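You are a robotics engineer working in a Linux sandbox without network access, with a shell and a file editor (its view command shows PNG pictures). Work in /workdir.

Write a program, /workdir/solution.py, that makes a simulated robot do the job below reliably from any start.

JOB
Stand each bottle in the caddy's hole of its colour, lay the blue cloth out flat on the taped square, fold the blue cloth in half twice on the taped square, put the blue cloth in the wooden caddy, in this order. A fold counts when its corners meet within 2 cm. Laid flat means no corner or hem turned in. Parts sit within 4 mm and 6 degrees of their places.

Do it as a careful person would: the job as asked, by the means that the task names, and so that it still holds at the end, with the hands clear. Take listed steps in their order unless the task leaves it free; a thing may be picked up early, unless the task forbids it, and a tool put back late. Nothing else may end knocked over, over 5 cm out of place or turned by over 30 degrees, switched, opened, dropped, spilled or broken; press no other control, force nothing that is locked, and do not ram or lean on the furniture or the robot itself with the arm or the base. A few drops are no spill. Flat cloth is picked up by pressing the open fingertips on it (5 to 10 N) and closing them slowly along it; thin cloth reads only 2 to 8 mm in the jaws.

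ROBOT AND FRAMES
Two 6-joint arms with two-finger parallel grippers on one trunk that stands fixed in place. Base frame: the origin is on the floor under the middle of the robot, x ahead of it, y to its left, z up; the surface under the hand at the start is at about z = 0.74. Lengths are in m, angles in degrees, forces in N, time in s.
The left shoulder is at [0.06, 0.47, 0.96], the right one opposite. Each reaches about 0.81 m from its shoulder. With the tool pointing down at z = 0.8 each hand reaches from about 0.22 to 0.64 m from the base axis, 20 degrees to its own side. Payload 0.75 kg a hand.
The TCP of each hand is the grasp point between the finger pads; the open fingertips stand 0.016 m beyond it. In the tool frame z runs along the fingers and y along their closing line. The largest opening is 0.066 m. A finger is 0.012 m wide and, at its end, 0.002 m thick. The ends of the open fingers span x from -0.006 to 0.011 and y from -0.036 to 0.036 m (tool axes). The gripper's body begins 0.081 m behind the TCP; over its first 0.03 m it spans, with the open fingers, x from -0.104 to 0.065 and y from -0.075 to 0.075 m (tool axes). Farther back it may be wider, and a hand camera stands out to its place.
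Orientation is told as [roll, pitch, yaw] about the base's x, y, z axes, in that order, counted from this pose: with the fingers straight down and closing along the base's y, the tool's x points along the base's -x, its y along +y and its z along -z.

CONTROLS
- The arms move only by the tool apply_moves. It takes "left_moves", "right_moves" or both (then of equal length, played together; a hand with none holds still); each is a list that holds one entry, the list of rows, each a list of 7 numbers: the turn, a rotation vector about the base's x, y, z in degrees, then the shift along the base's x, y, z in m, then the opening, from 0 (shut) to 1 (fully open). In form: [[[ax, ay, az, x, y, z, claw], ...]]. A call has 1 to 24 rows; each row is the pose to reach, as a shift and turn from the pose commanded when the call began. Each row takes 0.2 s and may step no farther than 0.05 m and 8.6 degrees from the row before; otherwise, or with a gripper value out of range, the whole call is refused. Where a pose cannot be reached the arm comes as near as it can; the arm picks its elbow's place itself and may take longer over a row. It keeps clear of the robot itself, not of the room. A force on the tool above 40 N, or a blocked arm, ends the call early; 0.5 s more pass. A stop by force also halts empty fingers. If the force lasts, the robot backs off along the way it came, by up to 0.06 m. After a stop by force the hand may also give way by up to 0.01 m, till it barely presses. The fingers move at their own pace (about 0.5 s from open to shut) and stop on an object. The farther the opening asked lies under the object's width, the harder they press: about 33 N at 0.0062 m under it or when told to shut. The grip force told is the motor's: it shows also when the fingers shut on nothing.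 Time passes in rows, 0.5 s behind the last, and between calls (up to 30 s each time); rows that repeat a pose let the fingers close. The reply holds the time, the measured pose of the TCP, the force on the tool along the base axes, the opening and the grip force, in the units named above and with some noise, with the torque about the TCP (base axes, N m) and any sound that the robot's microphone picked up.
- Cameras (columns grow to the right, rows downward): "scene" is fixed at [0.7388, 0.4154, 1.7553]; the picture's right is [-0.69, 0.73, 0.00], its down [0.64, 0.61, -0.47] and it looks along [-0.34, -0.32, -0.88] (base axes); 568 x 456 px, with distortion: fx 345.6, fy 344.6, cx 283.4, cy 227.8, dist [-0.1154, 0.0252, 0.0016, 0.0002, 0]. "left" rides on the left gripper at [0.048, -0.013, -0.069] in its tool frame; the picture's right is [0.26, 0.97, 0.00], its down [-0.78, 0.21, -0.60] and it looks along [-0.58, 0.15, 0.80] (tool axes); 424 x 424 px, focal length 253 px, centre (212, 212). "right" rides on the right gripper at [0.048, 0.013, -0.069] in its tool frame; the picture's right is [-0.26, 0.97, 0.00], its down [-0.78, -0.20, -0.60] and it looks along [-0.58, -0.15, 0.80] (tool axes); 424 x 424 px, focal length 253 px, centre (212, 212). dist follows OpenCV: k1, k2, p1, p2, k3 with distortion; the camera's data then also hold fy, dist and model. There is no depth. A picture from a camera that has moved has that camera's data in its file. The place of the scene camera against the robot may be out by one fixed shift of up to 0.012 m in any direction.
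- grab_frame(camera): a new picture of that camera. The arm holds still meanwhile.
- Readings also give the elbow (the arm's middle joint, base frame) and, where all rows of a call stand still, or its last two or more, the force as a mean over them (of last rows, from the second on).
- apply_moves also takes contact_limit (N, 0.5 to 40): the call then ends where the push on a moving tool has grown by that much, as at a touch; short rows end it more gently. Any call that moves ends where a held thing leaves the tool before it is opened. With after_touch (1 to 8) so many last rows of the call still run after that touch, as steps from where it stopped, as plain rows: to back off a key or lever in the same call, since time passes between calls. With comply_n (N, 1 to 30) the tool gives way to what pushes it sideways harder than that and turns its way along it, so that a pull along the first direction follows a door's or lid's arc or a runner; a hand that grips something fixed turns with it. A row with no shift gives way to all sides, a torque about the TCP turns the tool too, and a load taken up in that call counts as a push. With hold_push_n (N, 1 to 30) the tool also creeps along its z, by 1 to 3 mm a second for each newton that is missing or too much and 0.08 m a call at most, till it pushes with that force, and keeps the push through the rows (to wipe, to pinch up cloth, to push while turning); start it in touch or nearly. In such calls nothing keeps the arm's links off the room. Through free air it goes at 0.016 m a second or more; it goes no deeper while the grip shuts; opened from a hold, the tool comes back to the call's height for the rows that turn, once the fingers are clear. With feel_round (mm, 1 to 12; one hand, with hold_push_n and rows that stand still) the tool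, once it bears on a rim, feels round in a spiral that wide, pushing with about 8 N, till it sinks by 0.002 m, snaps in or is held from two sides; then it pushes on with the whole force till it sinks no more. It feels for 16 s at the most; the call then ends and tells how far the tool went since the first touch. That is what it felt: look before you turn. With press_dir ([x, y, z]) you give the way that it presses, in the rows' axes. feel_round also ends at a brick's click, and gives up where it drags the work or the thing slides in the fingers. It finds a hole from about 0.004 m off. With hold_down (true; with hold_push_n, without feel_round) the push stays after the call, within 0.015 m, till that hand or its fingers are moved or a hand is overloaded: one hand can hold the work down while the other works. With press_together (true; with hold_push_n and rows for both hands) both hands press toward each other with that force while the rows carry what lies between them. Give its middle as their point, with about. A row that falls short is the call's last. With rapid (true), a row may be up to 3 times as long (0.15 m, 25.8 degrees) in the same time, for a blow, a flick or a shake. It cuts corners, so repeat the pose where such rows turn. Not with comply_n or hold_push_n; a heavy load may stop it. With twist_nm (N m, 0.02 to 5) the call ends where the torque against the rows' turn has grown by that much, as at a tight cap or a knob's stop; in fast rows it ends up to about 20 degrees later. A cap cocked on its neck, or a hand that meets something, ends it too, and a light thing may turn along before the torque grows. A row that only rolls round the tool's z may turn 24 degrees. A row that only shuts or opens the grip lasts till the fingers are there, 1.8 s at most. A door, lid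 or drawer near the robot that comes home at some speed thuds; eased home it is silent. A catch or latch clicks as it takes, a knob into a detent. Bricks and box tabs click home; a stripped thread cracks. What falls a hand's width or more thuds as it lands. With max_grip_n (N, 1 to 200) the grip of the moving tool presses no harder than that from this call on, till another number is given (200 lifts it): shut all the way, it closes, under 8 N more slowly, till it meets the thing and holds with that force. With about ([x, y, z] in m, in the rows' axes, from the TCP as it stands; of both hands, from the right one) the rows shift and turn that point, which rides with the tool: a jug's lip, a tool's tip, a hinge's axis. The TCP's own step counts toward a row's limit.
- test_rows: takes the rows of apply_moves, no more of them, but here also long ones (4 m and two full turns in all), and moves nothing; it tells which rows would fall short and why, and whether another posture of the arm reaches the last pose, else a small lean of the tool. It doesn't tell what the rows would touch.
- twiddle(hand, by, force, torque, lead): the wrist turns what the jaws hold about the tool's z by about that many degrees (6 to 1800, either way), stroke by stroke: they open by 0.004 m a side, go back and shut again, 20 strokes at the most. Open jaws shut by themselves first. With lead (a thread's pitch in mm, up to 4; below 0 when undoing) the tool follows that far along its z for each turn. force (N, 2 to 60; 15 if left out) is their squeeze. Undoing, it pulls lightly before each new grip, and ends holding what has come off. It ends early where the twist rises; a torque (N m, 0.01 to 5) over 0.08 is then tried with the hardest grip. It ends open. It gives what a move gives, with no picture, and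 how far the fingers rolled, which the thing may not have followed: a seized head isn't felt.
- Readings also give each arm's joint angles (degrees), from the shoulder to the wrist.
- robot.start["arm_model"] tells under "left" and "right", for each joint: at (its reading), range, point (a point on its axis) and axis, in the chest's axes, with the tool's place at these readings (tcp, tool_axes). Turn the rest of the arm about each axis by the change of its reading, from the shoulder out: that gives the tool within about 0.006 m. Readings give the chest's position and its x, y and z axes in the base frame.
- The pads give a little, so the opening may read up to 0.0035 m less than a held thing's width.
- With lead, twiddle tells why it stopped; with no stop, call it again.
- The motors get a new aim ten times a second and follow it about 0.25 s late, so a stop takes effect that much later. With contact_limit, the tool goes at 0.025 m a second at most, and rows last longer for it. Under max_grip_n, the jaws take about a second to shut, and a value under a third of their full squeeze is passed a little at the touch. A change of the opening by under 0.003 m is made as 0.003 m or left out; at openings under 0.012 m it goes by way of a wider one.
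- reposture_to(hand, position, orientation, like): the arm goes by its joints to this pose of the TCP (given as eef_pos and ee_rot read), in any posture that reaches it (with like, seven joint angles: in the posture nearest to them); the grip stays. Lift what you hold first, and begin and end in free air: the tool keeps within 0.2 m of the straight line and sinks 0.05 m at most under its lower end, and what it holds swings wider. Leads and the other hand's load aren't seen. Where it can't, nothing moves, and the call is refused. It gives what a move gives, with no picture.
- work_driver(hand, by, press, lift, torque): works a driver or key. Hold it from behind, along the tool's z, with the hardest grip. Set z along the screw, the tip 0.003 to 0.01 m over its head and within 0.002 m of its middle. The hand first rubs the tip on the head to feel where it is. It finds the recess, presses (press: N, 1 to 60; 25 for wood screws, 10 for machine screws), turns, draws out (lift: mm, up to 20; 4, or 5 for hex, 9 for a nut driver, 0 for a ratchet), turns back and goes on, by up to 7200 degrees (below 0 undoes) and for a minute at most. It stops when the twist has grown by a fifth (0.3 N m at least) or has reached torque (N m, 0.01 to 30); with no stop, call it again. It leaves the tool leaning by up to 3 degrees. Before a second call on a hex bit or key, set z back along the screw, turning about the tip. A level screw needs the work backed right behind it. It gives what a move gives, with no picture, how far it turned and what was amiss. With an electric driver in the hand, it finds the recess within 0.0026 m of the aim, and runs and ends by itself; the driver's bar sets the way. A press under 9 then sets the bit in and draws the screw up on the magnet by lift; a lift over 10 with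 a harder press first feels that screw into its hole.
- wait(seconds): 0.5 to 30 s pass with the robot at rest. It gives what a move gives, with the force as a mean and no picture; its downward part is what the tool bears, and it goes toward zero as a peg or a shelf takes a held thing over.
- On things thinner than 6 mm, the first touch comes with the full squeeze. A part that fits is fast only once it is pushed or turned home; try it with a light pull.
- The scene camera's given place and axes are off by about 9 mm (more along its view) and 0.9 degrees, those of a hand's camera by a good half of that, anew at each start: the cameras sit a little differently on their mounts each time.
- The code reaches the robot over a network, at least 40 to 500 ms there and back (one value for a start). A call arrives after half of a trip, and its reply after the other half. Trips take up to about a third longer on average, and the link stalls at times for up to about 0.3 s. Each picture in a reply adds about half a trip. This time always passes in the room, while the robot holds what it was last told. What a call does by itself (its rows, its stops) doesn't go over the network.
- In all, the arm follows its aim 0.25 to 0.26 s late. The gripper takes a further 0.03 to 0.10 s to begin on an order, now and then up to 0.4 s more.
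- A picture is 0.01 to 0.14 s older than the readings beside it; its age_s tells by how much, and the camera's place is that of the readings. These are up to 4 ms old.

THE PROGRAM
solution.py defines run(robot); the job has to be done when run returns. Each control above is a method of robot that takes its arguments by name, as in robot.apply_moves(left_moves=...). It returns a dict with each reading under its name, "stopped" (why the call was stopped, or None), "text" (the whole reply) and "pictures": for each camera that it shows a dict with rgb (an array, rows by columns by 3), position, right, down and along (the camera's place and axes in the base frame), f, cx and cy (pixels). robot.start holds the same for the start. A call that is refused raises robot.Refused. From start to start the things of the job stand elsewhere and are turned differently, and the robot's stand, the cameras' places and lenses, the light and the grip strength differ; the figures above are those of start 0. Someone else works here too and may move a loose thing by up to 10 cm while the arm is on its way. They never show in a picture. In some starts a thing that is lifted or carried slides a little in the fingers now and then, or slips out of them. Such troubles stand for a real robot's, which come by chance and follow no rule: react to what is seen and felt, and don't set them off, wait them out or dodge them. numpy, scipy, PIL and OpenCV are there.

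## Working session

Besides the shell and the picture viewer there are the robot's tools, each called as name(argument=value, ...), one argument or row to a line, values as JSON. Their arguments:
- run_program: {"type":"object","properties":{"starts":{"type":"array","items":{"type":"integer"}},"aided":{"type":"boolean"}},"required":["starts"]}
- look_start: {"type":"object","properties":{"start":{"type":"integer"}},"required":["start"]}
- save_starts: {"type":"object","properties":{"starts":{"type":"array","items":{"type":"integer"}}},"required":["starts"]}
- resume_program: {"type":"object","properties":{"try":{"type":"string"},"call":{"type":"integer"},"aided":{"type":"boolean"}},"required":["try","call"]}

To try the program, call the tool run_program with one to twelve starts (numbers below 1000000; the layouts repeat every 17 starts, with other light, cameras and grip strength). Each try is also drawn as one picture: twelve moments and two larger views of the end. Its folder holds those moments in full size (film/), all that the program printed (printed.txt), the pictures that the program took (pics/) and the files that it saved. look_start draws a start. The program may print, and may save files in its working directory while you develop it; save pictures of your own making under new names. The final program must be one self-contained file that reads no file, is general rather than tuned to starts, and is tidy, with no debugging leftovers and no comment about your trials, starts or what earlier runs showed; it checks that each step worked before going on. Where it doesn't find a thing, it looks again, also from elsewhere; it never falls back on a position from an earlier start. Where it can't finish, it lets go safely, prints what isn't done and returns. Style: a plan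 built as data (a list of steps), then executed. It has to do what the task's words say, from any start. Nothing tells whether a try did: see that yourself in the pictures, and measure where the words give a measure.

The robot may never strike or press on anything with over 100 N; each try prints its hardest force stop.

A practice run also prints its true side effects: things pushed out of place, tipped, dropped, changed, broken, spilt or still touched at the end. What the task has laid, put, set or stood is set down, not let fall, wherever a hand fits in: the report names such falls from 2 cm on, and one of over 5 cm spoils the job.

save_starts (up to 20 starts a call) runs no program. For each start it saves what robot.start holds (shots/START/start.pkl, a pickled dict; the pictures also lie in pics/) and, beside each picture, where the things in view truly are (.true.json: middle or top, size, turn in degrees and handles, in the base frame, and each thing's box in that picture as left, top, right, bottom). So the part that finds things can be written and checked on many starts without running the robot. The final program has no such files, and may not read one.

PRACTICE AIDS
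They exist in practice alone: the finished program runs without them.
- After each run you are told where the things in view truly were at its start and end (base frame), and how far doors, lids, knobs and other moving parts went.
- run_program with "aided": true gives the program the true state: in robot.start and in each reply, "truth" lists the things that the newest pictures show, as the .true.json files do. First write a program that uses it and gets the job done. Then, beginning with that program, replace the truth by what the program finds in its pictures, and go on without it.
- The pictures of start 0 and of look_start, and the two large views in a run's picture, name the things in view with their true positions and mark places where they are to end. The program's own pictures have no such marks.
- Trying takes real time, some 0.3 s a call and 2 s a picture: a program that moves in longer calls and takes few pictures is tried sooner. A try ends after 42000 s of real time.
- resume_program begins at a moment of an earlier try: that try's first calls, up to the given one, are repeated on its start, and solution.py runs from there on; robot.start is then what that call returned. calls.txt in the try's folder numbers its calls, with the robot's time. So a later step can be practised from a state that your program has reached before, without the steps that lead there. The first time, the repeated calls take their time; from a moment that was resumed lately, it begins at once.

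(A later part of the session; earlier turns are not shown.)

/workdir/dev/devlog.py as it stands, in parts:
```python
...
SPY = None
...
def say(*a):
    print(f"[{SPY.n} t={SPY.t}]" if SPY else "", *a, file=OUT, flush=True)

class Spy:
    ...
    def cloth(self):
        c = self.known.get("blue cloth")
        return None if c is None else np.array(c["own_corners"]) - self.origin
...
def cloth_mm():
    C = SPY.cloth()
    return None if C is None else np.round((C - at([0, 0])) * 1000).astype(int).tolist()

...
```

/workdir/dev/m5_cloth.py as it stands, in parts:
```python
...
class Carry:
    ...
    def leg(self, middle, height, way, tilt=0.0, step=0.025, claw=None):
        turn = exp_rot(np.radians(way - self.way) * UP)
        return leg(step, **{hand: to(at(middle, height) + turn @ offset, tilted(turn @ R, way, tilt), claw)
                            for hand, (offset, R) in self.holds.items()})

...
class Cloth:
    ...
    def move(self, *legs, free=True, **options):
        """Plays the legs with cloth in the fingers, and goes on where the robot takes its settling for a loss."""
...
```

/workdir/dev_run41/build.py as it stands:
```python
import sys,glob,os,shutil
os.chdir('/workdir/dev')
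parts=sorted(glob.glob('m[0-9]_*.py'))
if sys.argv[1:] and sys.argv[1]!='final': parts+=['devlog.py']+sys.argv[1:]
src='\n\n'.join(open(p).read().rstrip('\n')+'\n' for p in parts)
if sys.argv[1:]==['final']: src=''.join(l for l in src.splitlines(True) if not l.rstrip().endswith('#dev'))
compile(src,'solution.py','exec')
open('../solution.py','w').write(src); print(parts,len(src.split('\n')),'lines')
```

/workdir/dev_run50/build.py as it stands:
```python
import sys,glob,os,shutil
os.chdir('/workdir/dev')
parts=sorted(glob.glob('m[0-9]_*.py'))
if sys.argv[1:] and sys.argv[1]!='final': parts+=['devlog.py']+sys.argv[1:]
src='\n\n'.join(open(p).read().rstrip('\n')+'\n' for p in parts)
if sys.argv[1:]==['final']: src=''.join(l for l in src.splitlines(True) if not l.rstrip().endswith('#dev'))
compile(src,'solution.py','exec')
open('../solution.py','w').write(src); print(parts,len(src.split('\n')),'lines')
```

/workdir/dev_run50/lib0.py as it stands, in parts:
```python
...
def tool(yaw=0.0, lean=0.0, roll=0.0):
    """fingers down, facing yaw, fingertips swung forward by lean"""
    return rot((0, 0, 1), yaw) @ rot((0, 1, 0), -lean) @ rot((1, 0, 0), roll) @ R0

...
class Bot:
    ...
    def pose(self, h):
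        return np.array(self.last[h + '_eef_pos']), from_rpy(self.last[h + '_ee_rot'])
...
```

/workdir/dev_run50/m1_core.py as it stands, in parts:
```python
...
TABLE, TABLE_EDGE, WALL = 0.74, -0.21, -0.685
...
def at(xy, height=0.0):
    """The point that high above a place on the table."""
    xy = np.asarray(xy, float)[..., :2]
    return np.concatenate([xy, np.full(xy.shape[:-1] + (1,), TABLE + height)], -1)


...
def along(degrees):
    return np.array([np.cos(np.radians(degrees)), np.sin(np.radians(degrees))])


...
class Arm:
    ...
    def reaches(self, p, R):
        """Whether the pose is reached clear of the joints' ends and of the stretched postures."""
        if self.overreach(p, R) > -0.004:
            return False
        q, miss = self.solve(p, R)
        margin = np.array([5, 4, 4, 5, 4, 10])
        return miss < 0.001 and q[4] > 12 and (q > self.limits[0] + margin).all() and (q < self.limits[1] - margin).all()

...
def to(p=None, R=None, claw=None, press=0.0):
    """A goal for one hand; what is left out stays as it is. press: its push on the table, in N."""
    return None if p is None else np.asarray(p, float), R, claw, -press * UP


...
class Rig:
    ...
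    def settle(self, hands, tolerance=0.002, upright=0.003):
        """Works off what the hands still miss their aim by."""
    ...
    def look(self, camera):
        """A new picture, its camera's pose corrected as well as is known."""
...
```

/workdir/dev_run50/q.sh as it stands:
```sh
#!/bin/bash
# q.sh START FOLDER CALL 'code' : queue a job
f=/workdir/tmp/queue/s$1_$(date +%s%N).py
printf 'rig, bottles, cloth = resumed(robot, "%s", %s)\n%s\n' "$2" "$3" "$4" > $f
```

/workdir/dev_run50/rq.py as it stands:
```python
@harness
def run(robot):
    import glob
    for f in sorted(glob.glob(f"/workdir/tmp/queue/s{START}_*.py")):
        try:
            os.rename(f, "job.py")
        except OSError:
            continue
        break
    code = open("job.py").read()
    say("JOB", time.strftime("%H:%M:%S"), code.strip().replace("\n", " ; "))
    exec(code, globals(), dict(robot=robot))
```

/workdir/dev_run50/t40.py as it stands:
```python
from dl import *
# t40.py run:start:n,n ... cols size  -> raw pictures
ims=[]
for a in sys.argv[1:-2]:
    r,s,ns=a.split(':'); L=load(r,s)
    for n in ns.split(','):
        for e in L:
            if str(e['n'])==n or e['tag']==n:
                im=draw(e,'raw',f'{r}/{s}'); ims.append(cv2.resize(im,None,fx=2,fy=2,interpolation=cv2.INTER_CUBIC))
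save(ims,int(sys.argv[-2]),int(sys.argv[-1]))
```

```bash
cd /workdir/dev; cat m3_see_cloth.py m6_plan.py e17.py; python3 t40.py 052:66:side 2 800
```

```text
# ---------------------------------------------------------------- seeing the cloth

CLOTH = np.array([0.256, 0.274])
HEAP_AREA, STRIDE, LAYER = 0.006, 0.002, 0.002


def blueness(view):
    """Per pixel: about 1 on the blue cloth, 0 or less on the table and the other things."""
    red, green, blue = np.moveaxis(view.log - view.grey, -1, 0)
    return np.minimum(blue - red, 2.6 * (blue - green))


def side_of(points):
    """The line through a stretch of outline, its direction from first to last, and how much it wavers."""
    line = fit_line(points)
    way = np.array([line[1], -line[0]])
    return line, way * np.sign(way @ (points[-1] - points[0]) + 1e-12), float(np.std(points @ line[:2]))


class Vertex:
    """A pointed place of an outline, with the ways along its two sides."""

    def __init__(self, points, index):
        self.index = index
        sides = [side_of(points[(index + sign * np.arange(3, 18)) % len(points)]) for sign in (-1, 1)]
        self.ways = np.array([side[1] for side in sides])
        self.angle = (heading(self.ways[0]) - heading(self.ways[1])) % 360
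        self.outward = -along(heading(self.ways[1]) + self.angle / 2)
        self.apex = crossing(sides[0][0], sides[1][0])
        self.blunt = float(np.linalg.norm(points - self.apex, axis=1).min())
        self.waver = sides[0][2] + sides[1][2]
        self.place = self.apex if self.blunt < 0.005 else points[index]

    @property
    def unlike_corner(self):
        """Below about 2 for a corner of the cloth that lies free."""
        return abs(self.angle - 88) / 15 + max(0.0, self.blunt - 0.0015) / 0.0015 + self.waver / 0.0012


class Outline:
    """The cloth's outline on the table, anticlockwise, as far as all the views agree on it."""

    def __init__(self, views, centre=(0.0, 0.0), reach=0.32, height=LAYER):
        cell = reach / 250
        run = np.arange(-250, 251) * cell
        places = at(np.asarray(centre)[:2] + np.stack(np.meshgrid(run, run), -1), height)
        blue = np.full(places.shape[:2], np.inf)
        for view in views:
            shade, clear = np.moveaxis(view.sample(np.dstack([blueness(view), view.clear]), places), -1, 0)
            blue = np.where(clear > 0.99, np.minimum(blue, shade), blue)
        unseen = np.isinf(blue)
        unseen[[0, -1]] = unseen[:, [0, -1]] = True
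        mask = cv2.morphologyEx((~unseen & (blue > 0.27)).astype(np.uint8), cv2.MORPH_CLOSE, np.ones((3, 3), np.uint8))
        contours = cv2.findContours(mask, cv2.RETR_EXTERNAL, cv2.CHAIN_APPROX_NONE)[0]
        contour = max(contours, key=cv2.contourArea, default=None)
        self.area = 0.0 if contour is None else cv2.contourArea(contour) * cell ** 2
        self.found, self.vertices = self.area > 0.0008, []
        if not self.found:
            return
        moments = cv2.moments(contour)
        self.centre = places[0, 0, :2] + cell * np.array([moments["m10"], moments["m01"]]) / moments["m00"]
        ring = gaussian_filter1d(contour[::-1, 0].astype(float), 0.0012 / cell, axis=0, mode="wrap")
        lengths = np.r_[0, np.cumsum(np.linalg.norm(np.diff(ring, axis=0), axis=1))] * cell
        ring = np.stack([np.interp(np.arange(0, lengths[-1], STRIDE), lengths, column) for column in ring.T], -1)
        self.points = places[0, 0, :2] + cell * ring
        self.true_edge = read_pixels(cv2.dilate(unseen.astype(np.float32), np.ones((5, 5), np.uint8)), ring) < 0.01
        back, on = np.roll(self.points, 10, 0) - self.points, np.roll(self.points, -10, 0) - self.points
        angles = np.degrees(np.arctan2(back[:, 1], back[:, 0]) - np.arctan2(on[:, 1], on[:, 0])) % 360
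        pointed = (angles < 145) & (angles == minimum_filter1d(angles, 19, mode="wrap"))
        pointed &= minimum_filter1d(self.true_edge, 21, mode="wrap")
        self.vertices = [Vertex(self.points, index) for index in np.flatnonzero(pointed)]

    def depth(self, place):
        """How far a place lies inside the outline; below zero outside it."""
        return cv2.pointPolygonTest(self.points.astype(np.float32) * 1000, tuple(1000 * float(x) for x in place[:2]), True) / 1000

    def hems(self):
        """(doubt, corner, corner) for the pairs of vertices that may be the two ends of one hem, anticlockwise."""
        found = []
        for first, second in permutations(self.vertices, 2):
            chord, length = second.place - first.place, dist(second.place, first.place)
            aims = abs(wrap(heading(first.ways[1]) - heading(chord))) + abs(wrap(heading(second.ways[0]) - heading(-chord)))
            stretch = np.roll(self.points, -first.index, 0)[:(second.index - first.index) % len(self.points) + 1]
            bulge = np.abs((stretch - first.place) @ along(heading(chord) - 90)).max()
            misfit = max(0.0, CLOTH[0] - length) / 0.02 + max(0.0, length - CLOTH[1]) / 0.005
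            flaws = sorted(min(vertex.unlike_corner, 5.0) for vertex in (first, second))
            doubt = aims / 18 + min(bulge, 0.04) / 0.025 + misfit + flaws[0] / 1.5 + flaws[1] / 4
            if doubt < 7.5:
                found.append((doubt, first, second))
        return found

    @cached_property
    def box(self):
        """The near right, far right, far left and near left corner of the smallest rectangle around the outline."""
        corners = cv2.boxPoints(cv2.minAreaRect(self.points.astype(np.float32) * 1000)).astype(float) / 1000
        return np.array(sorted(corners, key=lambda corner: (heading(corner - corners.mean(0)) + 180) % 360))

    @property
    def sides(self):
        """The box's length away from the robot, and across."""
        return np.linalg.norm(self.box[[1, 3]] - self.box[0], axis=1)

    @property
    def skew(self):
        return heading(self.box[1] - self.box[0])

    @property
    def gaps(self):
        """How far the box's corners lie off the cloth."""
        return np.array([-self.depth(corner) for corner in self.box])

    def apex(self, index):
        """Where the cloth's corner at that corner of the box would be if it lay flat, and the way it points."""
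        offsets, lines = self.points - self.box[index], []
        ways = unit(self.box[[index - 1, index - 3]] - self.box[index])
        for way in ways:
            run, aside = offsets @ way, np.abs(offsets @ along(heading(way) + 90))
            hem = self.points[(run > 0.04) & (run < 0.12) & (aside < 0.035)]
            if len(hem) < 10:
                return self.box[index], -unit(ways.sum(0))
            lines.append(fit_line(hem))
        return crossing(*lines), -unit(ways.sum(0))

    def flaw(self, index, view):
        """By how much the corner at that corner of the box is turned in or stands up. view: one from low across the cloth."""
        apex, outward = self.apex(index)
        blunt, low = max(0.0, -self.depth(apex)), Outline([view], apex, 0.1)
        if not low.found or not low.true_edge.any():
            return blunt
        beyond = ((low.points[low.true_edge] - apex) @ outward).max() + 0.6 * blunt
        return max(blunt, beyond * (view.p[2] - TABLE) / ((apex - view.p[:2]) @ outward) + LAYER)

    def is_spread(self, slack):
        """Whether the outline is as long and as wide as the whole cloth, and fills its box."""
        return (np.sort(self.sides) > CLOTH - slack).all() and self.area > (0.965 - 4 * slack) * self.sides.prod()

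    def is_on_square(self):
        return (np.abs(self.points).max(0) < SQUARE_HALF + 0.005).all() and abs(self.skew) < 12
# ---------------------------------------------------------------- the plan

TIME_LIMIT = 3800.0


class Step(NamedTuple):
    """One part of the job. act is repeated till is_done sees its result; set_free tidies up after a mishap."""

    name: str
    is_done: Callable
    act: Callable
    set_free: Callable
    tries: int
    # Whether the step can only begin on what the one before it has left.
    builds_on_last: bool = False


def make_plan(rig):
    bottles = Bottles(rig)
    cloth = Cloth(rig, bottles)
    return [
        Step("find the taped square", rig.has_bearings, rig.get_bearings, rig.rest, 3),
        Step("stand each bottle in its hole", bottles.all_stand, bottles.stand_next, bottles.set_free, 20),
        Step("lay the cloth flat on the square", cloth.is_flat, cloth.flatten, cloth.set_free, 60),
        Step("fold the cloth in half", cloth.is_halved, cloth.fold_once, cloth.set_free, 18, True),
        Step("fold the cloth in half again", cloth.is_quartered, cloth.fold_twice, cloth.set_free, 30, True),
        Step("put the cloth in the caddy", cloth.is_stowed, cloth.stow, cloth.set_free, 12, True),
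        Step("take the hands clear", rig.is_resting, rig.rest, rig.rest, 2),
    ]


def execute(plan, mishaps, in_time):
    """Works through the plan, going back where an earlier result is lost; gives the steps left undone."""
    index, tries = 0, [0] * len(plan)
    while index < len(plan):
        step = plan[index]
        try:
            if step.is_done():
                say("DONE", step.name); SPY.save()  #dev
                index += 1
                continue
            if step.builds_on_last and not plan[index - 1].is_done():
                index -= 1
                continue
            if tries[index] >= step.tries or not in_time():
                break
            step.act()
        except mishaps as mishap:
            print(f"{step.name}: {mishap}")
            say("MISHAP", step.name, mishap)  #dev
            for _ in range(3):
                with suppress(*mishaps):
                    step.set_free()
                    break
        tries[index] += 1
        if tries[index] > step.tries:
            break
    return plan[index:]


def run(robot):
    rig, mishaps = Rig(robot), (Trouble, robot.Refused)
    undone = execute(make_plan(rig), mishaps, lambda: rig.time < TIME_LIMIT)
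    if undone:
        with suppress(*mishaps):
            rig.rest()
    print("Not done: " + "; ".join(step.name for step in undone) if undone else "All steps are done.")
@harness
def run(robot):
    t0 = time.time()
    TUNE.update(pics=True, loose=0.014, shift=[-0.003, 0.0], aside=[-0.003, 0.0, 0.003], path=['CURVED', 'STRAIGHT'], release=['moving', 'moving', 'still'])
    rig, mishaps = Rig(robot), (Trouble, robot.Refused)
    plan, rng = make_plan(rig), np.random.default_rng(START)
    bottles, cloth = plan[1].is_done.__self__, plan[2].is_done.__self__
    limit = 7400
    left = lambda: limit - (time.time() - t0)
    if execute(plan[:2], mishaps, lambda: left() > 0):
        return
    while left() > 900:
        if execute([plan[2]], mishaps, lambda: left() > 500):
            break
        if execute([plan[3]._replace(builds_on_last=False, tries=2, act=lambda: cloth.fold_once() if cloth.is_laid_out() else None)], mishaps, lambda: left() > -300):
            continue
        execute([plan[4]._replace(builds_on_last=False, tries=4, act=lambda: cloth.fold_twice() if cloth.is_halved() else None)], mishaps, lambda: left() > -600)
        if cloth.is_quartered() and (left() < 2400 or max(spread_of()) <= 20 or os.environ.get("V")):
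            execute([plan[5]._replace(builds_on_last=False, tries=2, act=lambda: cloth.stow() if cloth.is_quartered() else None)], mishaps, lambda: left() > -700)
        say("AGAIN")
        if os.environ.get("V"):
            break
    rig.rest()
```

View /workdir/tmp/sheet.png

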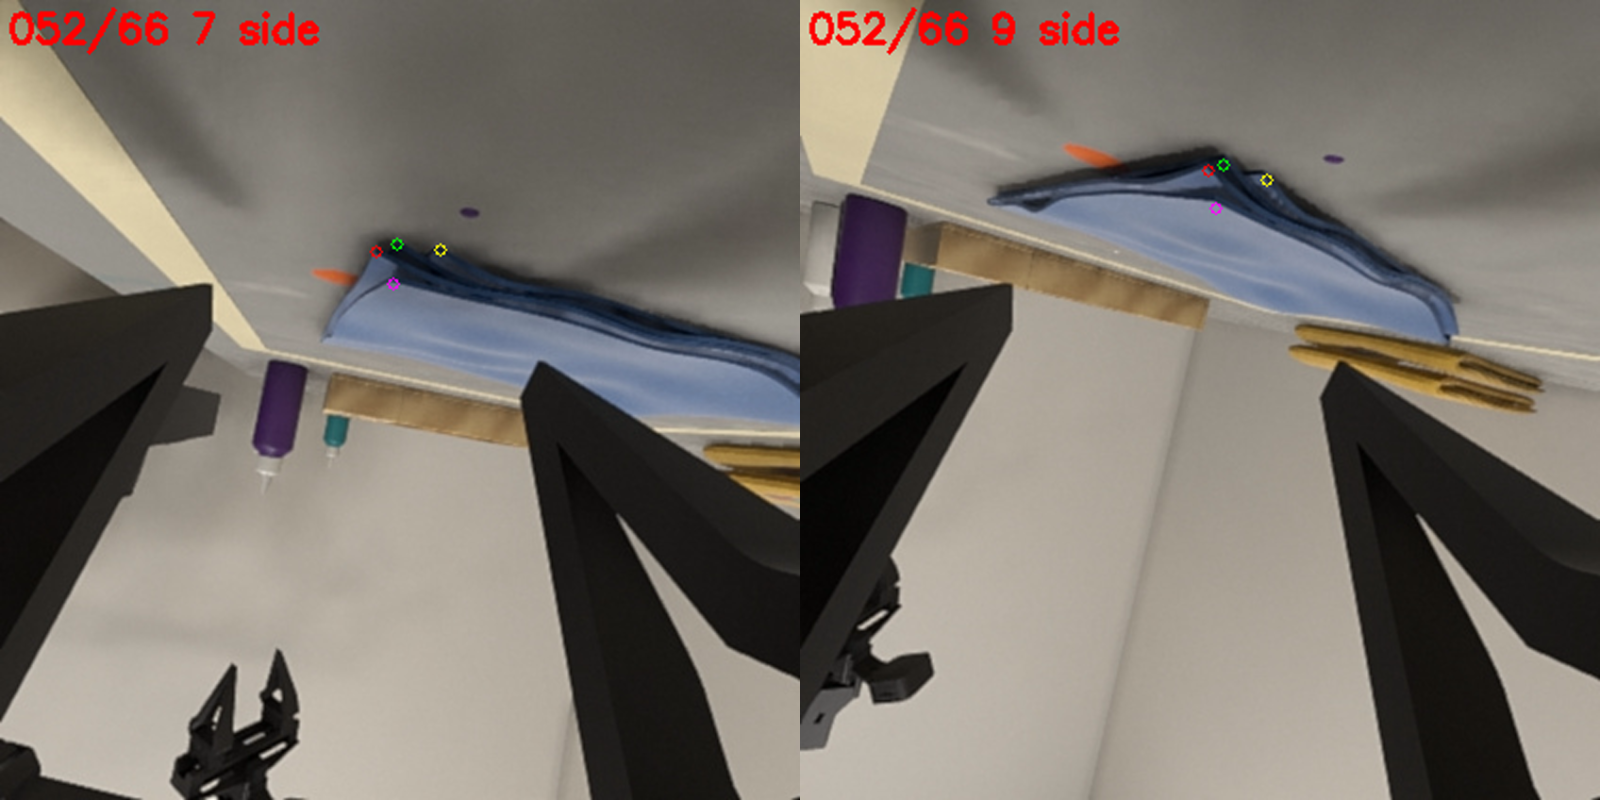

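```bash
cd /workdir/dev; cat m1_core.py | sed -n 330,726p
```

```text
    ARM_DOUBT = np.r_[np.radians([1.2, 0.6, 0.8, 3.0, 2.5, 2.5]), 0.005, 0.005, 0.003, [0.004] * 3, [0.006] * 3]

    def __init__(self):
        doubt = np.r_[self.ARM_DOUBT, self.ARM_DOUBT, 0.04, 0.04, 0.07]
        self.errors, self.evidence, self.information = np.zeros(33), np.zeros(33), np.diag(doubt ** -2.0)
        self.rough_stand = np.zeros(3)

    def stand(self):
        """The place and axes of the robot's base."""
        x, y, yaw = self.rough_stand + self.errors[30:]
        return np.array([x, y, 0.0]), exp_rot(yaw * UP)

    def state(self):
        return self.errors, self.evidence, self.information

    def take(self, misfit, weight):
        """Takes in a measurement whose misfit depends on the errors."""
        evidence, information = self.evidence, self.information
        for _ in range(3):
            errors, base = self.errors, misfit()
            slopes = []
            for step in np.eye(33) * 1e-5:
                self.errors = errors + step
                slopes.append((misfit() - base) / 1e-5)
            slopes = np.array(slopes)
            self.information = information + slopes @ weight @ slopes.T
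            self.evidence = evidence + slopes @ weight @ (errors @ slopes - base)
            self.errors = np.linalg.solve(self.information, self.evidence)


class Arm:
    """One arm: its kinematics and what it was last told."""

    def __init__(self, name, start, calibration):
        self.name, self.side, self.calibration = name, SIDE[name], calibration
        self.share = slice(0, 15) if name == "left" else slice(15, 30)
        model = start["arm_model"][name]
        origin, axes = np.array(start["chest position"]), np.array(start["chest axes"])
        self.zero = np.array(model["at"])[JOINTS]
        self.limits = np.array(model["range"], float)[JOINTS].T
        self.limits[0, 2] = LEAST_BEND
        self.pivots = origin + np.array(model["point"])[JOINTS] @ axes
        self.axes = unit(np.array(model["axis"])[JOINTS] @ axes)
        self.home = (origin + np.array(model["tcp"]) @ axes,
                     Rotation.from_matrix((np.array(model["tool_axes"]) @ axes).T).as_matrix())
        self.wrist = -TIP - UP * ((self.home[0] - self.pivots[4]) @ self.home[1][:, 2])
        self.mount_known, self.calibrations = False, 0
        self.q = self.zero.copy()
        self.read(start)
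        view = View(start["pictures"][name])
        p, R = self.forward(self.q)[:2]
        self.mount = ((view.p - p) @ R, R.T @ view.R)
        self.claw = min(1.0, self.opening / JAW)
        self.resume()

    @property
    def errors(self):
        return self.calibration.errors[self.share]

    @property
    def shoulder(self):
        origin, axes = self.calibration.stand()
        return origin + axes @ (self.pivots[1] + self.errors[6:9])

    def forward(self, q):
        """The TCP's place, axes and Jacobian as the motors tell them."""
        turns = exp_rot(self.axes * np.radians(q - self.zero)[:, None])
        R, shift, pivots, axes = np.eye(3), np.zeros(3), [], []
        for turn, pivot, axis in zip(turns, self.pivots, self.axes):
            pivots.append(R @ pivot + shift)
            axes.append(R @ axis)
            R = R @ turn
            shift = pivots[-1] - R @ pivot
        p = R @ self.home[0] + shift
        return p, R @ self.home[1], np.vstack([np.cross(axes, p - np.array(pivots)).T, np.array(axes).T])

    def inverse(self, p, R, q):
        """Joint angles near q for that TCP pose, and by how much they miss it."""
        weight = np.array([1, 1, 1, 0.2, 0.2, 0.2])
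        for _ in range(40):
            p_now, R_now, jacobian = self.forward(q)
            miss = np.r_[p - p_now, log_rot(R @ R_now.T)] * weight
            if np.linalg.norm(miss) < 1e-4:
                break
            jacobian = jacobian * weight[:, None]
            step = np.degrees(np.linalg.solve(jacobian.T @ jacobian + 2e-5 * np.eye(6), jacobian.T @ miss))
            q = np.clip(q + step * min(1.0, 15 / np.abs(step).max()), *self.limits)
        return q, float(np.linalg.norm(miss))

    def true_tcp(self, q):
        p, R = self.forward(q + np.degrees(self.errors[:6]))[:2]
        origin, axes = self.calibration.stand()
        return origin + axes @ (p + self.errors[6:9]), axes @ R

    def pose(self, q=None):
        """Where the fingertips truly are."""
        p, R = self.true_tcp(self.q if q is None else q)
        return p + R @ TIP, R

    def solve(self, p, R, q=None):
        """The motor readings (near q) that bring the fingertips to that pose, and by how much they miss it."""
        facing, offsets = self.facing(p), np.degrees(self.errors[:6])
        usual = np.array([-self.side * facing, 30, 75, 0, 70, self.side * wrap(swing_and_yaw(R)[1] - facing)])
        origin, axes = self.calibration.stand()
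        goal = (p - R @ TIP - origin) @ axes - self.errors[6:9], axes.T @ R
        best = self.inverse(*goal, usual if q is None else q + offsets)
        if q is not None and best[1] > 0.003:
            best = min(best, self.inverse(*goal, usual), key=lambda found: found[1])
        return best[0] - offsets, best[1]

    def overreach(self, p, R):
        return dist(p + R @ self.wrist, self.shoulder) - SPAN

    def eased(self, p, R):
        """The axes R, tilted outward just as far as the arm's length needs."""
        across = np.r_[along(self.facing(p) - 90), 0]

        def excess(angle):
            return self.overreach(p, exp_rot(across * angle) @ R)

        if excess(0.0) <= 0:
            return R
        return exp_rot(across * (brentq(excess, 0.0, 1.0, xtol=1e-4) if excess(1.0) < 0 else 1.0)) @ R

    def facing(self, p):
        return heading(np.asarray(p)[:2] - self.shoulder[:2])

    def yaw_of(self, p, R):
        """The hand's heading, counted so that it never passes the wrist's end."""
        return self.facing(p) + wrap(swing_and_yaw(R)[1] - self.facing(p))

    def reaches(self, p, R):
        """Whether the pose is reached clear of the joints' ends and of the stretched postures."""
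        if self.overreach(p, R) > -0.004:
            return False
        q, miss = self.solve(p, R)
        margin = np.array([5, 4, 4, 5, 4, 10])
        return miss < 0.001 and q[4] > 12 and (q > self.limits[0] + margin).all() and (q < self.limits[1] - margin).all()

    def read(self, reply):
        turn = Rotation.from_euler("xyz", reply[self.name + "_ee_rot"], degrees=True).as_matrix()
        rounded = np.array(reply[self.name + "_joint angles"])[JOINTS]
        q, miss = self.inverse(np.array(reply[self.name + "_eef_pos"]), turn @ POINTING_DOWN, rounded)
        self.q = q if np.abs(q - rounded).max() < 1.0 else rounded
        self.opening, self.grip = reply[self.name + "_opening"], reply[self.name + "_grip_force"]
        self.force = np.array(reply[self.name + "_force"])

    def resume(self):
        """Takes the present posture as the one that was asked for."""
        self.wanted, self.drag, self.push = self.q.copy(), np.zeros(6), np.zeros(3)
        self.told = self.forward(self.q + SAG)[:2]
        self.aim = self.pose()

    def order(self, p, R, push):
        """The TCP pose to command for a fingertip pose, allowing for sag, friction and a push."""
        q = self.solve(p, self.eased(p, R), self.wanted)[0]
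        self.drag = np.clip(self.drag + (q - self.wanted) / 0.08, -1, 1)
        self.wanted, self.aim, self.push = q, (p, R), push
        give = self.forward(q)[2][:3].T @ push / STIFFNESS
        return self.forward(np.clip(q + SAG + FRICTION * self.drag + give, *(self.limits + [[0.5], [-0.5]])))[:2]

    def learn_offset(self):
        """In free air, what the arm is off by shows where its command truly lies."""
        found = self.wanted + 0.9 * (self.q - self.wanted)
        (p, R), (p_wanted, R_wanted) = self.forward(found)[:2], self.forward(self.wanted)[:2]
        self.told, self.wanted = (self.told[0] + p - p_wanted, R @ R_wanted.T @ self.told[1]), found

    def camera(self):
        p, R = self.true_tcp(self.q)
        return p + R @ (self.mount[0] + self.errors[9:12]), R @ exp_rot(self.errors[12:]) @ self.mount[1]

    def tips_in_picture(self, view, points=TIP_CORNERS):
        local = (points * [1, self.side, 1] - self.mount[0] - self.errors[9:12]) @ exp_rot(self.errors[12:]) @ self.mount[1]
        return local[:, :2] / local[:, 2:] * view.focal + view.centre


def between(a, b, shares, turn=None):
    """Waypoints (p, R, claw, push) on the straight way from a to b; the hand turns the short way or by turn."""
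    (swing, yaw), (last_swing, last_yaw) = swing_and_yaw(a[1]), swing_and_yaw(b[1])
    turn = wrap(last_yaw - yaw) if turn is None else turn
    return [(a[0] + (b[0] - a[0]) * s, exp_rot(swing + (last_swing - swing) * s) @ tool(yaw + turn * s),
             a[2] + (b[2] - a[2]) * s, a[3] + (b[3] - a[3]) * s) for s in shares]


def to(p=None, R=None, claw=None, press=0.0):
    """A goal for one hand; what is left out stays as it is. press: its push on the table, in N."""
    return None if p is None else np.asarray(p, float), R, claw, -press * UP


def leg(step=0.042, rows=1, **goals):
    """A straight stretch for the named hands, in at least that many rows of at most that step."""
    return goals, step, rows


def resting(hand):
    return to([-0.12, SIDE[hand] * 0.42, TABLE + 0.32], tool(-SIDE[hand] * 45), 1.0)


class Rig:
    """The robot with both its arms and its cameras."""

    def __init__(self, robot):
        self.robot = robot
        self.calibration = Calibration()
        self.arms = {hand: Arm(hand, robot.start, self.calibration) for hand in HANDS}
        self.square_found, self.moves, self.time = False, 0, 0.0

    def route(self, legs):
        hands = [hand for hand in HANDS if any(hand in goals for goals, _, _ in legs)]
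        now = {h: (*self.arms[h].aim, self.arms[h].claw, self.arms[h].push) for h in hands}
        paths = {h: [] for h in hands}
        for goals, step, rows in legs:
            ends = {h: tuple(old if new is None else new for old, new in zip(now[h], goals.get(h, now[h])))
                    for h in hands}
            turns = {h: self.arms[h].yaw_of(*ends[h][:2]) - self.arms[h].yaw_of(*now[h][:2]) for h in hands}
            for h in hands:
                angle = max(abs(turns[h]), turn_between(ends[h][1], now[h][1]))
                rows = max(rows, dist(ends[h][0], now[h][0]) / step, angle / 7.4)
            rows = int(np.ceil(rows))
            for h in hands:
                paths[h] += between(now[h], ends[h], np.arange(1, rows + 1) / rows, turns[h])
            now = ends
        return paths

    def commands(self, paths):
        """Rows {hand: (p, R, claw, 0)} of commanded poses, none farther apart than a row may step."""
        rows = [{h: (*self.arms[h].told, self.arms[h].claw, 0) for h in paths}]
        for waypoints in zip(*paths.values()):
            last = rows[-1]
            row = {h: (*self.arms[h].order(p, R, push), claw, 0) for h, (p, R, claw, push) in zip(paths, waypoints)}
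            parts = max(max(dist(row[h][0], last[h][0]) / 0.0495, turn_between(row[h][1], last[h][1]) / 8.55) for h in row)
            parts = max(1, int(np.ceil(parts)))
            pieces = {h: between(last[h], row[h], np.arange(1, parts + 1) / parts) for h in row}
            rows += [{h: pieces[h][k] for h in row} for k in range(parts)]
        return rows[1:]

    def move(self, *legs, free=True, **options):
        """Plays the legs. free: the hands end in free air."""
        self.follow(self.route(legs), free, **options)

    def follow(self, paths, free, **options):
        rows = self.commands(paths)
        self.moves += 1
        for first in range(0, len(rows), 24):
            part = rows[first:first + 24]
            moves = {}
            for hand in paths:
                p0, R0 = self.arms[hand].told
                moves[hand + "_moves"] = [[[*np.degrees(log_rot(R @ R0.T)).tolist(), *(p - p0).tolist(),
                                            float(np.clip(claw, 0, 1))] for p, R, claw, _ in (row[hand] for row in part)]]
            reply = self.robot.apply_moves(**moves, **options)
            self.time = reply["t"]
            for arm in self.arms.values():
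                arm.read(reply)
            for hand in paths:
                p, R, self.arms[hand].claw, _ = part[-1][hand]
                self.arms[hand].told = (p, R)
            if reply["stopped"] or "out of reach" in reply["text"]:
                for hand in paths:
                    self.arms[hand].resume()
                raise Stopped(reply["stopped"] or "a pose is out of reach")
        for hand in paths:
            if free and not self.arms[hand].push.any():
                self.arms[hand].learn_offset()

    def come_anew(self, **goals):
        """Comes down on the goals from a little above, so that the joints' friction acts as it did before."""
        aside = {}
        for hand, (p, R, _, _) in goals.items():
            arm = self.arms[hand]
            aside[hand] = to(*arm.pose(arm.solve(p + 0.009 * UP, arm.eased(p, R), arm.wanted)[0] + SLACK))
        self.move(leg(rows=2, **aside), leg(rows=2, **goals))

    def settle(self, hands, tolerance=0.002, upright=0.003):
        """Works off what the hands still miss their aim by."""
        for _ in range(3):
            misses = {h: self.arms[h].pose()[0] - self.arms[h].aim[0] for h in hands}
            say("      settle", {h: np.round(m * 1000, 1).tolist() for h, m in misses.items()})  #dev
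            off = [h for h, miss in misses.items() if np.hypot(*miss[:2]) > tolerance or abs(miss[2]) > upright]
            if not off:
                return
            self.come_anew(**{h: to(*self.arms[h].aim) for h in off})

    def press(self, forces):
        """Presses the fingertips down from just over the table; gives for each hand the push to ask for."""
        asked = dict(forces)
        for _ in range(4):
            self.move(leg(rows=2, **{h: to(press=asked[h]) for h in forces}), leg(**{h: to(press=asked[h]) for h in forces}))
            lacking = {h: force + FRICTION_FORCE - self.arms[h].force[2] for h, force in forces.items()}
            say("press", asked, {h: (self.arms[h].force.tolist(), round(self.arms[h].pose()[0][2] - TABLE, 4)) for h in forces})  #dev
            if all(-5 < lack < 2 for lack in lacking.values()):
                break
            asked = {h: float(np.clip(asked[h] + 0.8 * lacking[h], 1, force + 11)) for h, force in forces.items()}
        return asked

    def rest(self):
        """Lifts both hands and takes them aside."""
        if self.square_found:
            self.move(leg(**{h: to(at(arm.aim[0], max(0.2, arm.aim[0][2] - TABLE))) for h, arm in self.arms.items()}),
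                      leg(**{hand: resting(hand) for hand in HANDS}))

    def is_resting(self):
        return all(dist(arm.pose()[0], resting(hand)[0]) < 0.05 for hand, arm in self.arms.items())

    def look(self, camera):
        """A new picture, its camera's pose corrected as well as is known."""
        view = View(self.robot.grab_frame(camera=camera)["pictures"][camera])
        if camera == "scene":
            origin, axes = self.calibration.stand()
            view.p, view.R = origin + axes @ view.p, axes @ view.R
            if self.square_found:
                register(view, 0.03, 0.04)
            return view
        arm = self.arms[camera]
        if not arm.mount_known and arm.opening > JAW - 0.001:
            self.calibrate_mount(arm, view)
        view.clear = self.clear_of_fingers(arm, view)
        view.p, view.R = arm.camera()
        if self.square_found:
            arm.calibrations += self.calibrate_arm(arm, view)
        view.tool = arm.pose()  #dev
        return view

    def find_square(self, camera):
        """Looks for the taped square, from whose middle all positions are told from then on."""
        found = search_square(self.look(camera))
        if found:
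            centre, yaw = found
            self.calibration.rough_stand = np.array([-centre @ along(yaw), -centre @ along(yaw + 90), -np.radians(yaw)])
            self.square_found = True
            for arm in self.arms.values():
                arm.aim = arm.pose(arm.wanted)
        return self.square_found

    def get_bearings(self):
        """Finds the taped square and calibrates both arms on it."""
        for hand in HANDS:
            self.look(hand)
        if not self.square_found and not any(self.find_square(camera) for camera in ("scene", *HANDS)):
            self.move(leg(**{hand: to([0.3, SIDE[hand] * 0.25, TABLE + 0.35], tool(-SIDE[hand] * 70), 1.0) for hand in HANDS}))
            raise Trouble("the taped square is not to be seen")
        for place, height, yaw, lean in (((-0.08, 0.21), 0.35, -90, 10), ((0.0, 0.2), 0.24, -90, 0), ((-0.12, 0.16), 0.25, -20, 0)):
            self.move(leg(**{h: to(at(np.array(place) * [1, SIDE[h]], height), tool(SIDE[h] * yaw, lean), 1.0) for h in HANDS}),
                      leg(left=to(), right=to()))
            for hand in HANDS:
                self.look(hand)
        say("calibrated", [(a.calibrations, a.mount_known) for a in self.arms.values()], self.calibration.stand()[0])  #dev
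        self.move(leg(left=resting("left")))

    def has_bearings(self):
        return all(arm.calibrations > 0 for arm in self.arms.values())

    def calibrate_mount(self, arm, view):
        """The open fingertips in the picture tell how the camera sits on the hand."""
        tips = find_fingertips(view, arm.side, arm.tips_in_picture(view))
        if tips is None:
            return
        fit, before = self.calibration, self.calibration.state()
        fit.take(lambda: (arm.tips_in_picture(view) - tips).ravel(), np.eye(8))
        arm.mount_known = np.abs(arm.tips_in_picture(view) - tips).max() < 2.5
        if not arm.mount_known:
            fit.errors, fit.evidence, fit.information = before

    def calibrate_arm(self, arm, view):
        """The tape in the picture tells where the hand truly is; gives whether it showed well enough."""
        doubt = np.diag(np.linalg.inv(self.calibration.information))[arm.share]
        if doubt[3:5].sum() < np.radians(1.5) ** 2:
            information = register(view, 0.004, 0.012)
        else:
            centre, _ = search_square(view) or ((0.0, 0.0), 0)
            information = register(view, 0.02, 0.08, centre)
        if information is None:
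            return False
        scatter = np.diag(np.repeat([0.0007, 0.002], 3) ** 2)

        def misfit():
            p, R = arm.camera()
            return np.r_[p - view.p, log_rot(R @ view.R.T)]

        self.calibration.take(misfit, information @ np.linalg.inv(np.eye(6) + scatter @ information))
        trust = np.linalg.inv(scatter)
        change = np.linalg.solve(information + trust, trust @ misfit())
        view.p, view.R = view.p + change[:3], exp_rot(change[3:]) @ view.R
        return True

    @staticmethod
    def clear_of_fingers(arm, view):
        """One where the hand's own fingers do not hide the view."""
        clear = np.ones(view.rgb.shape[:2], np.float32)
        for sign in (-1, 1):
            inner = arm.opening / 2 - 0.001
            section = [(0.011, 0.003, 0.017), (-0.003, 0.003, 0.017), (0.021, 0.022, -0.024), (-0.016, 0.02, -0.06)]
            points = np.array([[x, sign * (inner + y), z] for x, thick, z in section for y in (0, thick)]
                              + [[0.024, sign * (inner + 0.05), -0.03], [-0.016, sign * (inner + 0.05), -0.06]])
            hull = cv2.convexHull(np.round(arm.tips_in_picture(view, points)).astype(np.int32))
            cv2.fillConvexPoly(clear, hull, 0)
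        return clear
```

```bash
cd /workdir/dev; cat > r13.py <<'EOF'
def probe(cloth, place, yaw=-30, lean=0, hand="left", forces=(4, 8, 12)):
    rig, arm = cloth.rig, cloth.arms[hand]
    R = tool(yaw, lean)
    if not arm.reaches(at(place), R):
        say("unreachable", place, yaw, lean); return
    cloth.move(leg(**{hand: to(at(place, 0.03), R, 0.0)}), leg(0.012, **{hand: to(at(place, 0.014))}), max_grip_n=8)
    rig.settle([hand], 0.0012)
    cloth.move(leg(**{hand: to(at(place, 0.002))}), free=False)
    out = []
    for force in forces:
        cloth.move(leg(rows=2, **{hand: to(press=force)}), leg(rows=2, **{hand: to(press=force)}), free=False)
        out.append((round(float(arm.force[2]), 1), round(float(arm.pose()[0][2] - TABLE) * 1000, 2)))
    say("PROBE", np.round(np.array(place) * 1000), "at", np.round(arm.pose()[0][:2] * 1000, 1), out)
    cloth.move(leg(0.015, **{hand: to(at(place, 0.025))}), free=False)


def low_look(cloth, place, yaw, lean, back, height, tag="side", hand="left"):
    cloth.move(leg(**{hand: to(at(np.array(place) - back * along(yaw), 0.08), tool(yaw, lean), 1.0)}),
               leg(0.02, **{hand: to(at(np.array(place) - back * along(yaw), height))}), leg(**{hand: to()}))
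    cloth.rig.look(hand, tag)
    say("   low", yaw, lean, np.round(SPY.log[-1]["view"]["p"] - at(place), 3), cloth_mm())
EOF
python3 build.py r13.py rq.py; ls /workdir/tmp/queue
./q.sh 66 042_start66 28 'cloth.outline()
for x in (-0.125,-0.103,-0.097,-0.092,-0.087,-0.08,-0.06, -0.125):
    probe(cloth,np.array([x,0.057]),-45)
probe(cloth,np.array([-0.085,0.09]),-45)
probe(cloth,np.array([-0.085,0.0]),-45)
cloth.outline()'; grep -n "def resumed" -A25 devlog.py
```

```text
['m1_core.py', 'm2_see_bottles.py', 'm3_see_cloth.py', 'm4_bottles.py', 'm5_cloth.py', 'm6_plan.py', 'devlog.py', 'r13.py', 'rq.py'] 2389 lines
105:def resumed(robot, folder, call):
106-    """A rig and its parts as they were at that call of an earlier try."""
107-    old = pickle.load(open(f"/workdir/runs/{folder}/calls.pkl", "rb"))
108-    log = [e for e in pickle.load(open(f"/workdir/runs/{folder}/log.pkl", "rb")) if e["n"] <= call]
109-    robot.start = old["start"]
110-    robot.known, robot.origin = dict(log[-1]["truth"]), log[-1]["origin"]
111-    rig = Rig(robot)
112-    cache = f"/workdir/tmp/cal_{folder}.pkl"
113-    cal = log[-1].get("cal") or (pickle.load(open(cache, "rb")) if os.path.exists(cache) else None)
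114-    c = rig.calibration
115-    rig.square_found = True
116-    if cal:
117-        c.errors, c.evidence, c.information, c.rough_stand = cal
118-    else:
119-        c.rough_stand = np.r_[-robot.origin[:2], 0]
120-        for hand, arm in rig.arms.items():
121-            rig.calibrate_mount(arm, View(old["start"]["pictures"][hand]))
122-    reply = robot.wait(seconds=0.5)
123-    for arm in rig.arms.values():
124-        arm.read(reply); arm.resume(); arm.claw = min(1.0, arm.opening / JAW)
125-        if cal: arm.mount_known, arm.calibrations = True, 3
126-    if not cal:
127-        rig.get_bearings()
128-        pickle.dump((c.errors, c.evidence, c.information, c.rough_stand), open(cache, "wb"))
129-    bottles = Bottles(rig)
130-    bottles.caddy = Caddy((np.array(robot.known["wooden caddy"]["centre"]) - robot.origin)[:2] - [0.0825, 0], 0.0, ["black", "teal", "violet", "white"])
```

resume_program(
  try="042_start66",
  call=143,
  aided=true,
)

```text
start 66: the program ran to its end; ended at 341 s after 83 calls; force stops 0; side effects: none; picture: runs/053_start66/film.png
truly, at the start (base frame, m): white squeeze bottle middle [0.272, -0.4, 0.794], turned -113.0 degrees; violet squeeze bottle middle [0.293, -0.238, 0.794], turned -23.0 degrees; teal squeeze bottle middle [0.356, -0.541, 0.794], turned 86.0 degrees; black squeeze bottle middle [0.291, -0.303, 0.794], turned 178.0 degrees; blue cloth middle [0.6, 0.326, 0.761], its own corners [[0.62, 0.335, 0.741], [0.66, 0.24, 0.766], [0.644, 0.33, 0.785], [0.509, 0.393, 0.741]], 25% lying open; taped square top [0.432, 0.0, 0.74], turned -90.0 degrees; wooden caddy top [0.475, -0.35, 0.745], turned -90.0 degrees; wooden caddy middle [0.447, -0.35, 0.756], turned -90.0 degrees; yellow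 t-shirt middle [0.367, 0.338, 0.762], its own corners (two of the hem, then the upper outer ends) [[0.344, 0.389, 0.743], [0.373, 0.334, 0.742], [0.305, 0.306, 0.741], [0.482, 0.382, 0.741]], the middle of its top edge [0.402, 0.293, 0.742], 22% lying open
truly, at the end (base frame, m): white squeeze bottle middle [0.272, -0.4, 0.794], turned -113.0 degrees; violet squeeze bottle middle [0.293, -0.238, 0.794], turned -23.0 degrees; teal squeeze bottle middle [0.356, -0.541, 0.794], turned 86.0 degrees; black squeeze bottle middle [0.291, -0.303, 0.794], turned 178.0 degrees; blue cloth middle [0.377, 0.022, 0.744], its own corners [[0.317, 0.09, 0.744], [0.321, 0.09, 0.741], [0.329, 0.092, 0.741], [0.321, 0.089, 0.749]], 27% lying open; taped square top [0.432, 0.0, 0.74], turned -90.0 degrees; wooden caddy top [0.475, -0.35, 0.745], turned -90.0 degrees; yellow t-shirt middle [0.367, 0.338, 0.762], its own corners (two of the hem, then the upper outer ends) [[0.344, 0.389, 0.743], [0.373, 0.334, 0.742], [0.305, 0.306, 0.741], [0.482, 0.382, 0.741]], the middle of its top edge [0.402, 0.293, 0.742], 22% lying open; wooden caddy middle [0.447, -0.35, 0.756], turned -90.0 degrees
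```

```bash
cd /workdir/dev; grep -v settle ../runs/053_start66/out.txt | cut -c1-220 | tail -20
```

```text
[0 t=237.2] JOB 05:34:57 rig, bottles, cloth = resumed(robot, "042_start66", 28) ; cloth.outline() ; for x in (-0.125,-0.103,-0.097,-0.092,-0.087,-0.08,-0.06, -0.125): ;     probe(cloth,np.array([x,0.057]),-45) ; probe(c
[4 t=239.6] SURVEY open 0.27 [[-105, 69, 4], [-101, 68, 1], [-92, 71, 1], [-100, 67, 9]] area 0.25 [[144, 129], -5, [4, 7, 8, 5]]
[12 t=252.7] PROBE [-125.   57.] at [-125.6   59. ] [(10.2, 0.41), (11.1, 0.33), (14.8, 0.23)]
[20 t=262.7] PROBE [-103.   57.] at [-101.9   56. ] [(7.9, 3.61), (12.8, 3.21), (17.9, 3.14)]
[26 t=270.0] PROBE [-97.  57.] at [-96.9  56.9] [(13.4, 3.8), (15.6, 3.6), (19.9, 3.4)]
[32 t=277.2] PROBE [-92.  57.] at [-90.3  54.9] [(10.4, 4.25), (13.3, 4.05), (17.9, 3.78)]
[38 t=284.3] PROBE [-87.  57.] at [-87.4  56.7] [(13.3, 4.09), (16.5, 3.88), (18.8, 3.93)]
[47 t=295.8] PROBE [-80.  57.] at [-79.6  57.4] [(9.0, 4.36), (15.3, 3.93), (17.1, 3.94)]
[56 t=307.4] PROBE [-60.  57.] at [-59.1  55.4] [(7.8, 4.21), (14.1, 3.78), (18.5, 3.58)]
[64 t=317.6] PROBE [-125.   57.] at [-124.6   57.1] [(5.4, 1.55), (9.6, 1.34), (14.6, 1.25)]
[70 t=325.0] PROBE [-85.  90.] at [-86.2  91.3] [(13.5, -0.08), (15.7, -0.21), (13.7, -0.18)]
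[79 t=336.8] PROBE [-85.   0.] at [-81.9  -3. ] [(3.0, 4.54), (7.9, 3.34), (9.9, 3.1)]
[83 t=340.8] SURVEY open 0.27 [[-115, 90, 4], [-111, 90, 1], [-103, 92, 1], [-111, 89, 9]] area 0.25 [[144, 129], -8, [5, 7, 7, 5]]
[83 t=340.8] real seconds 737
```

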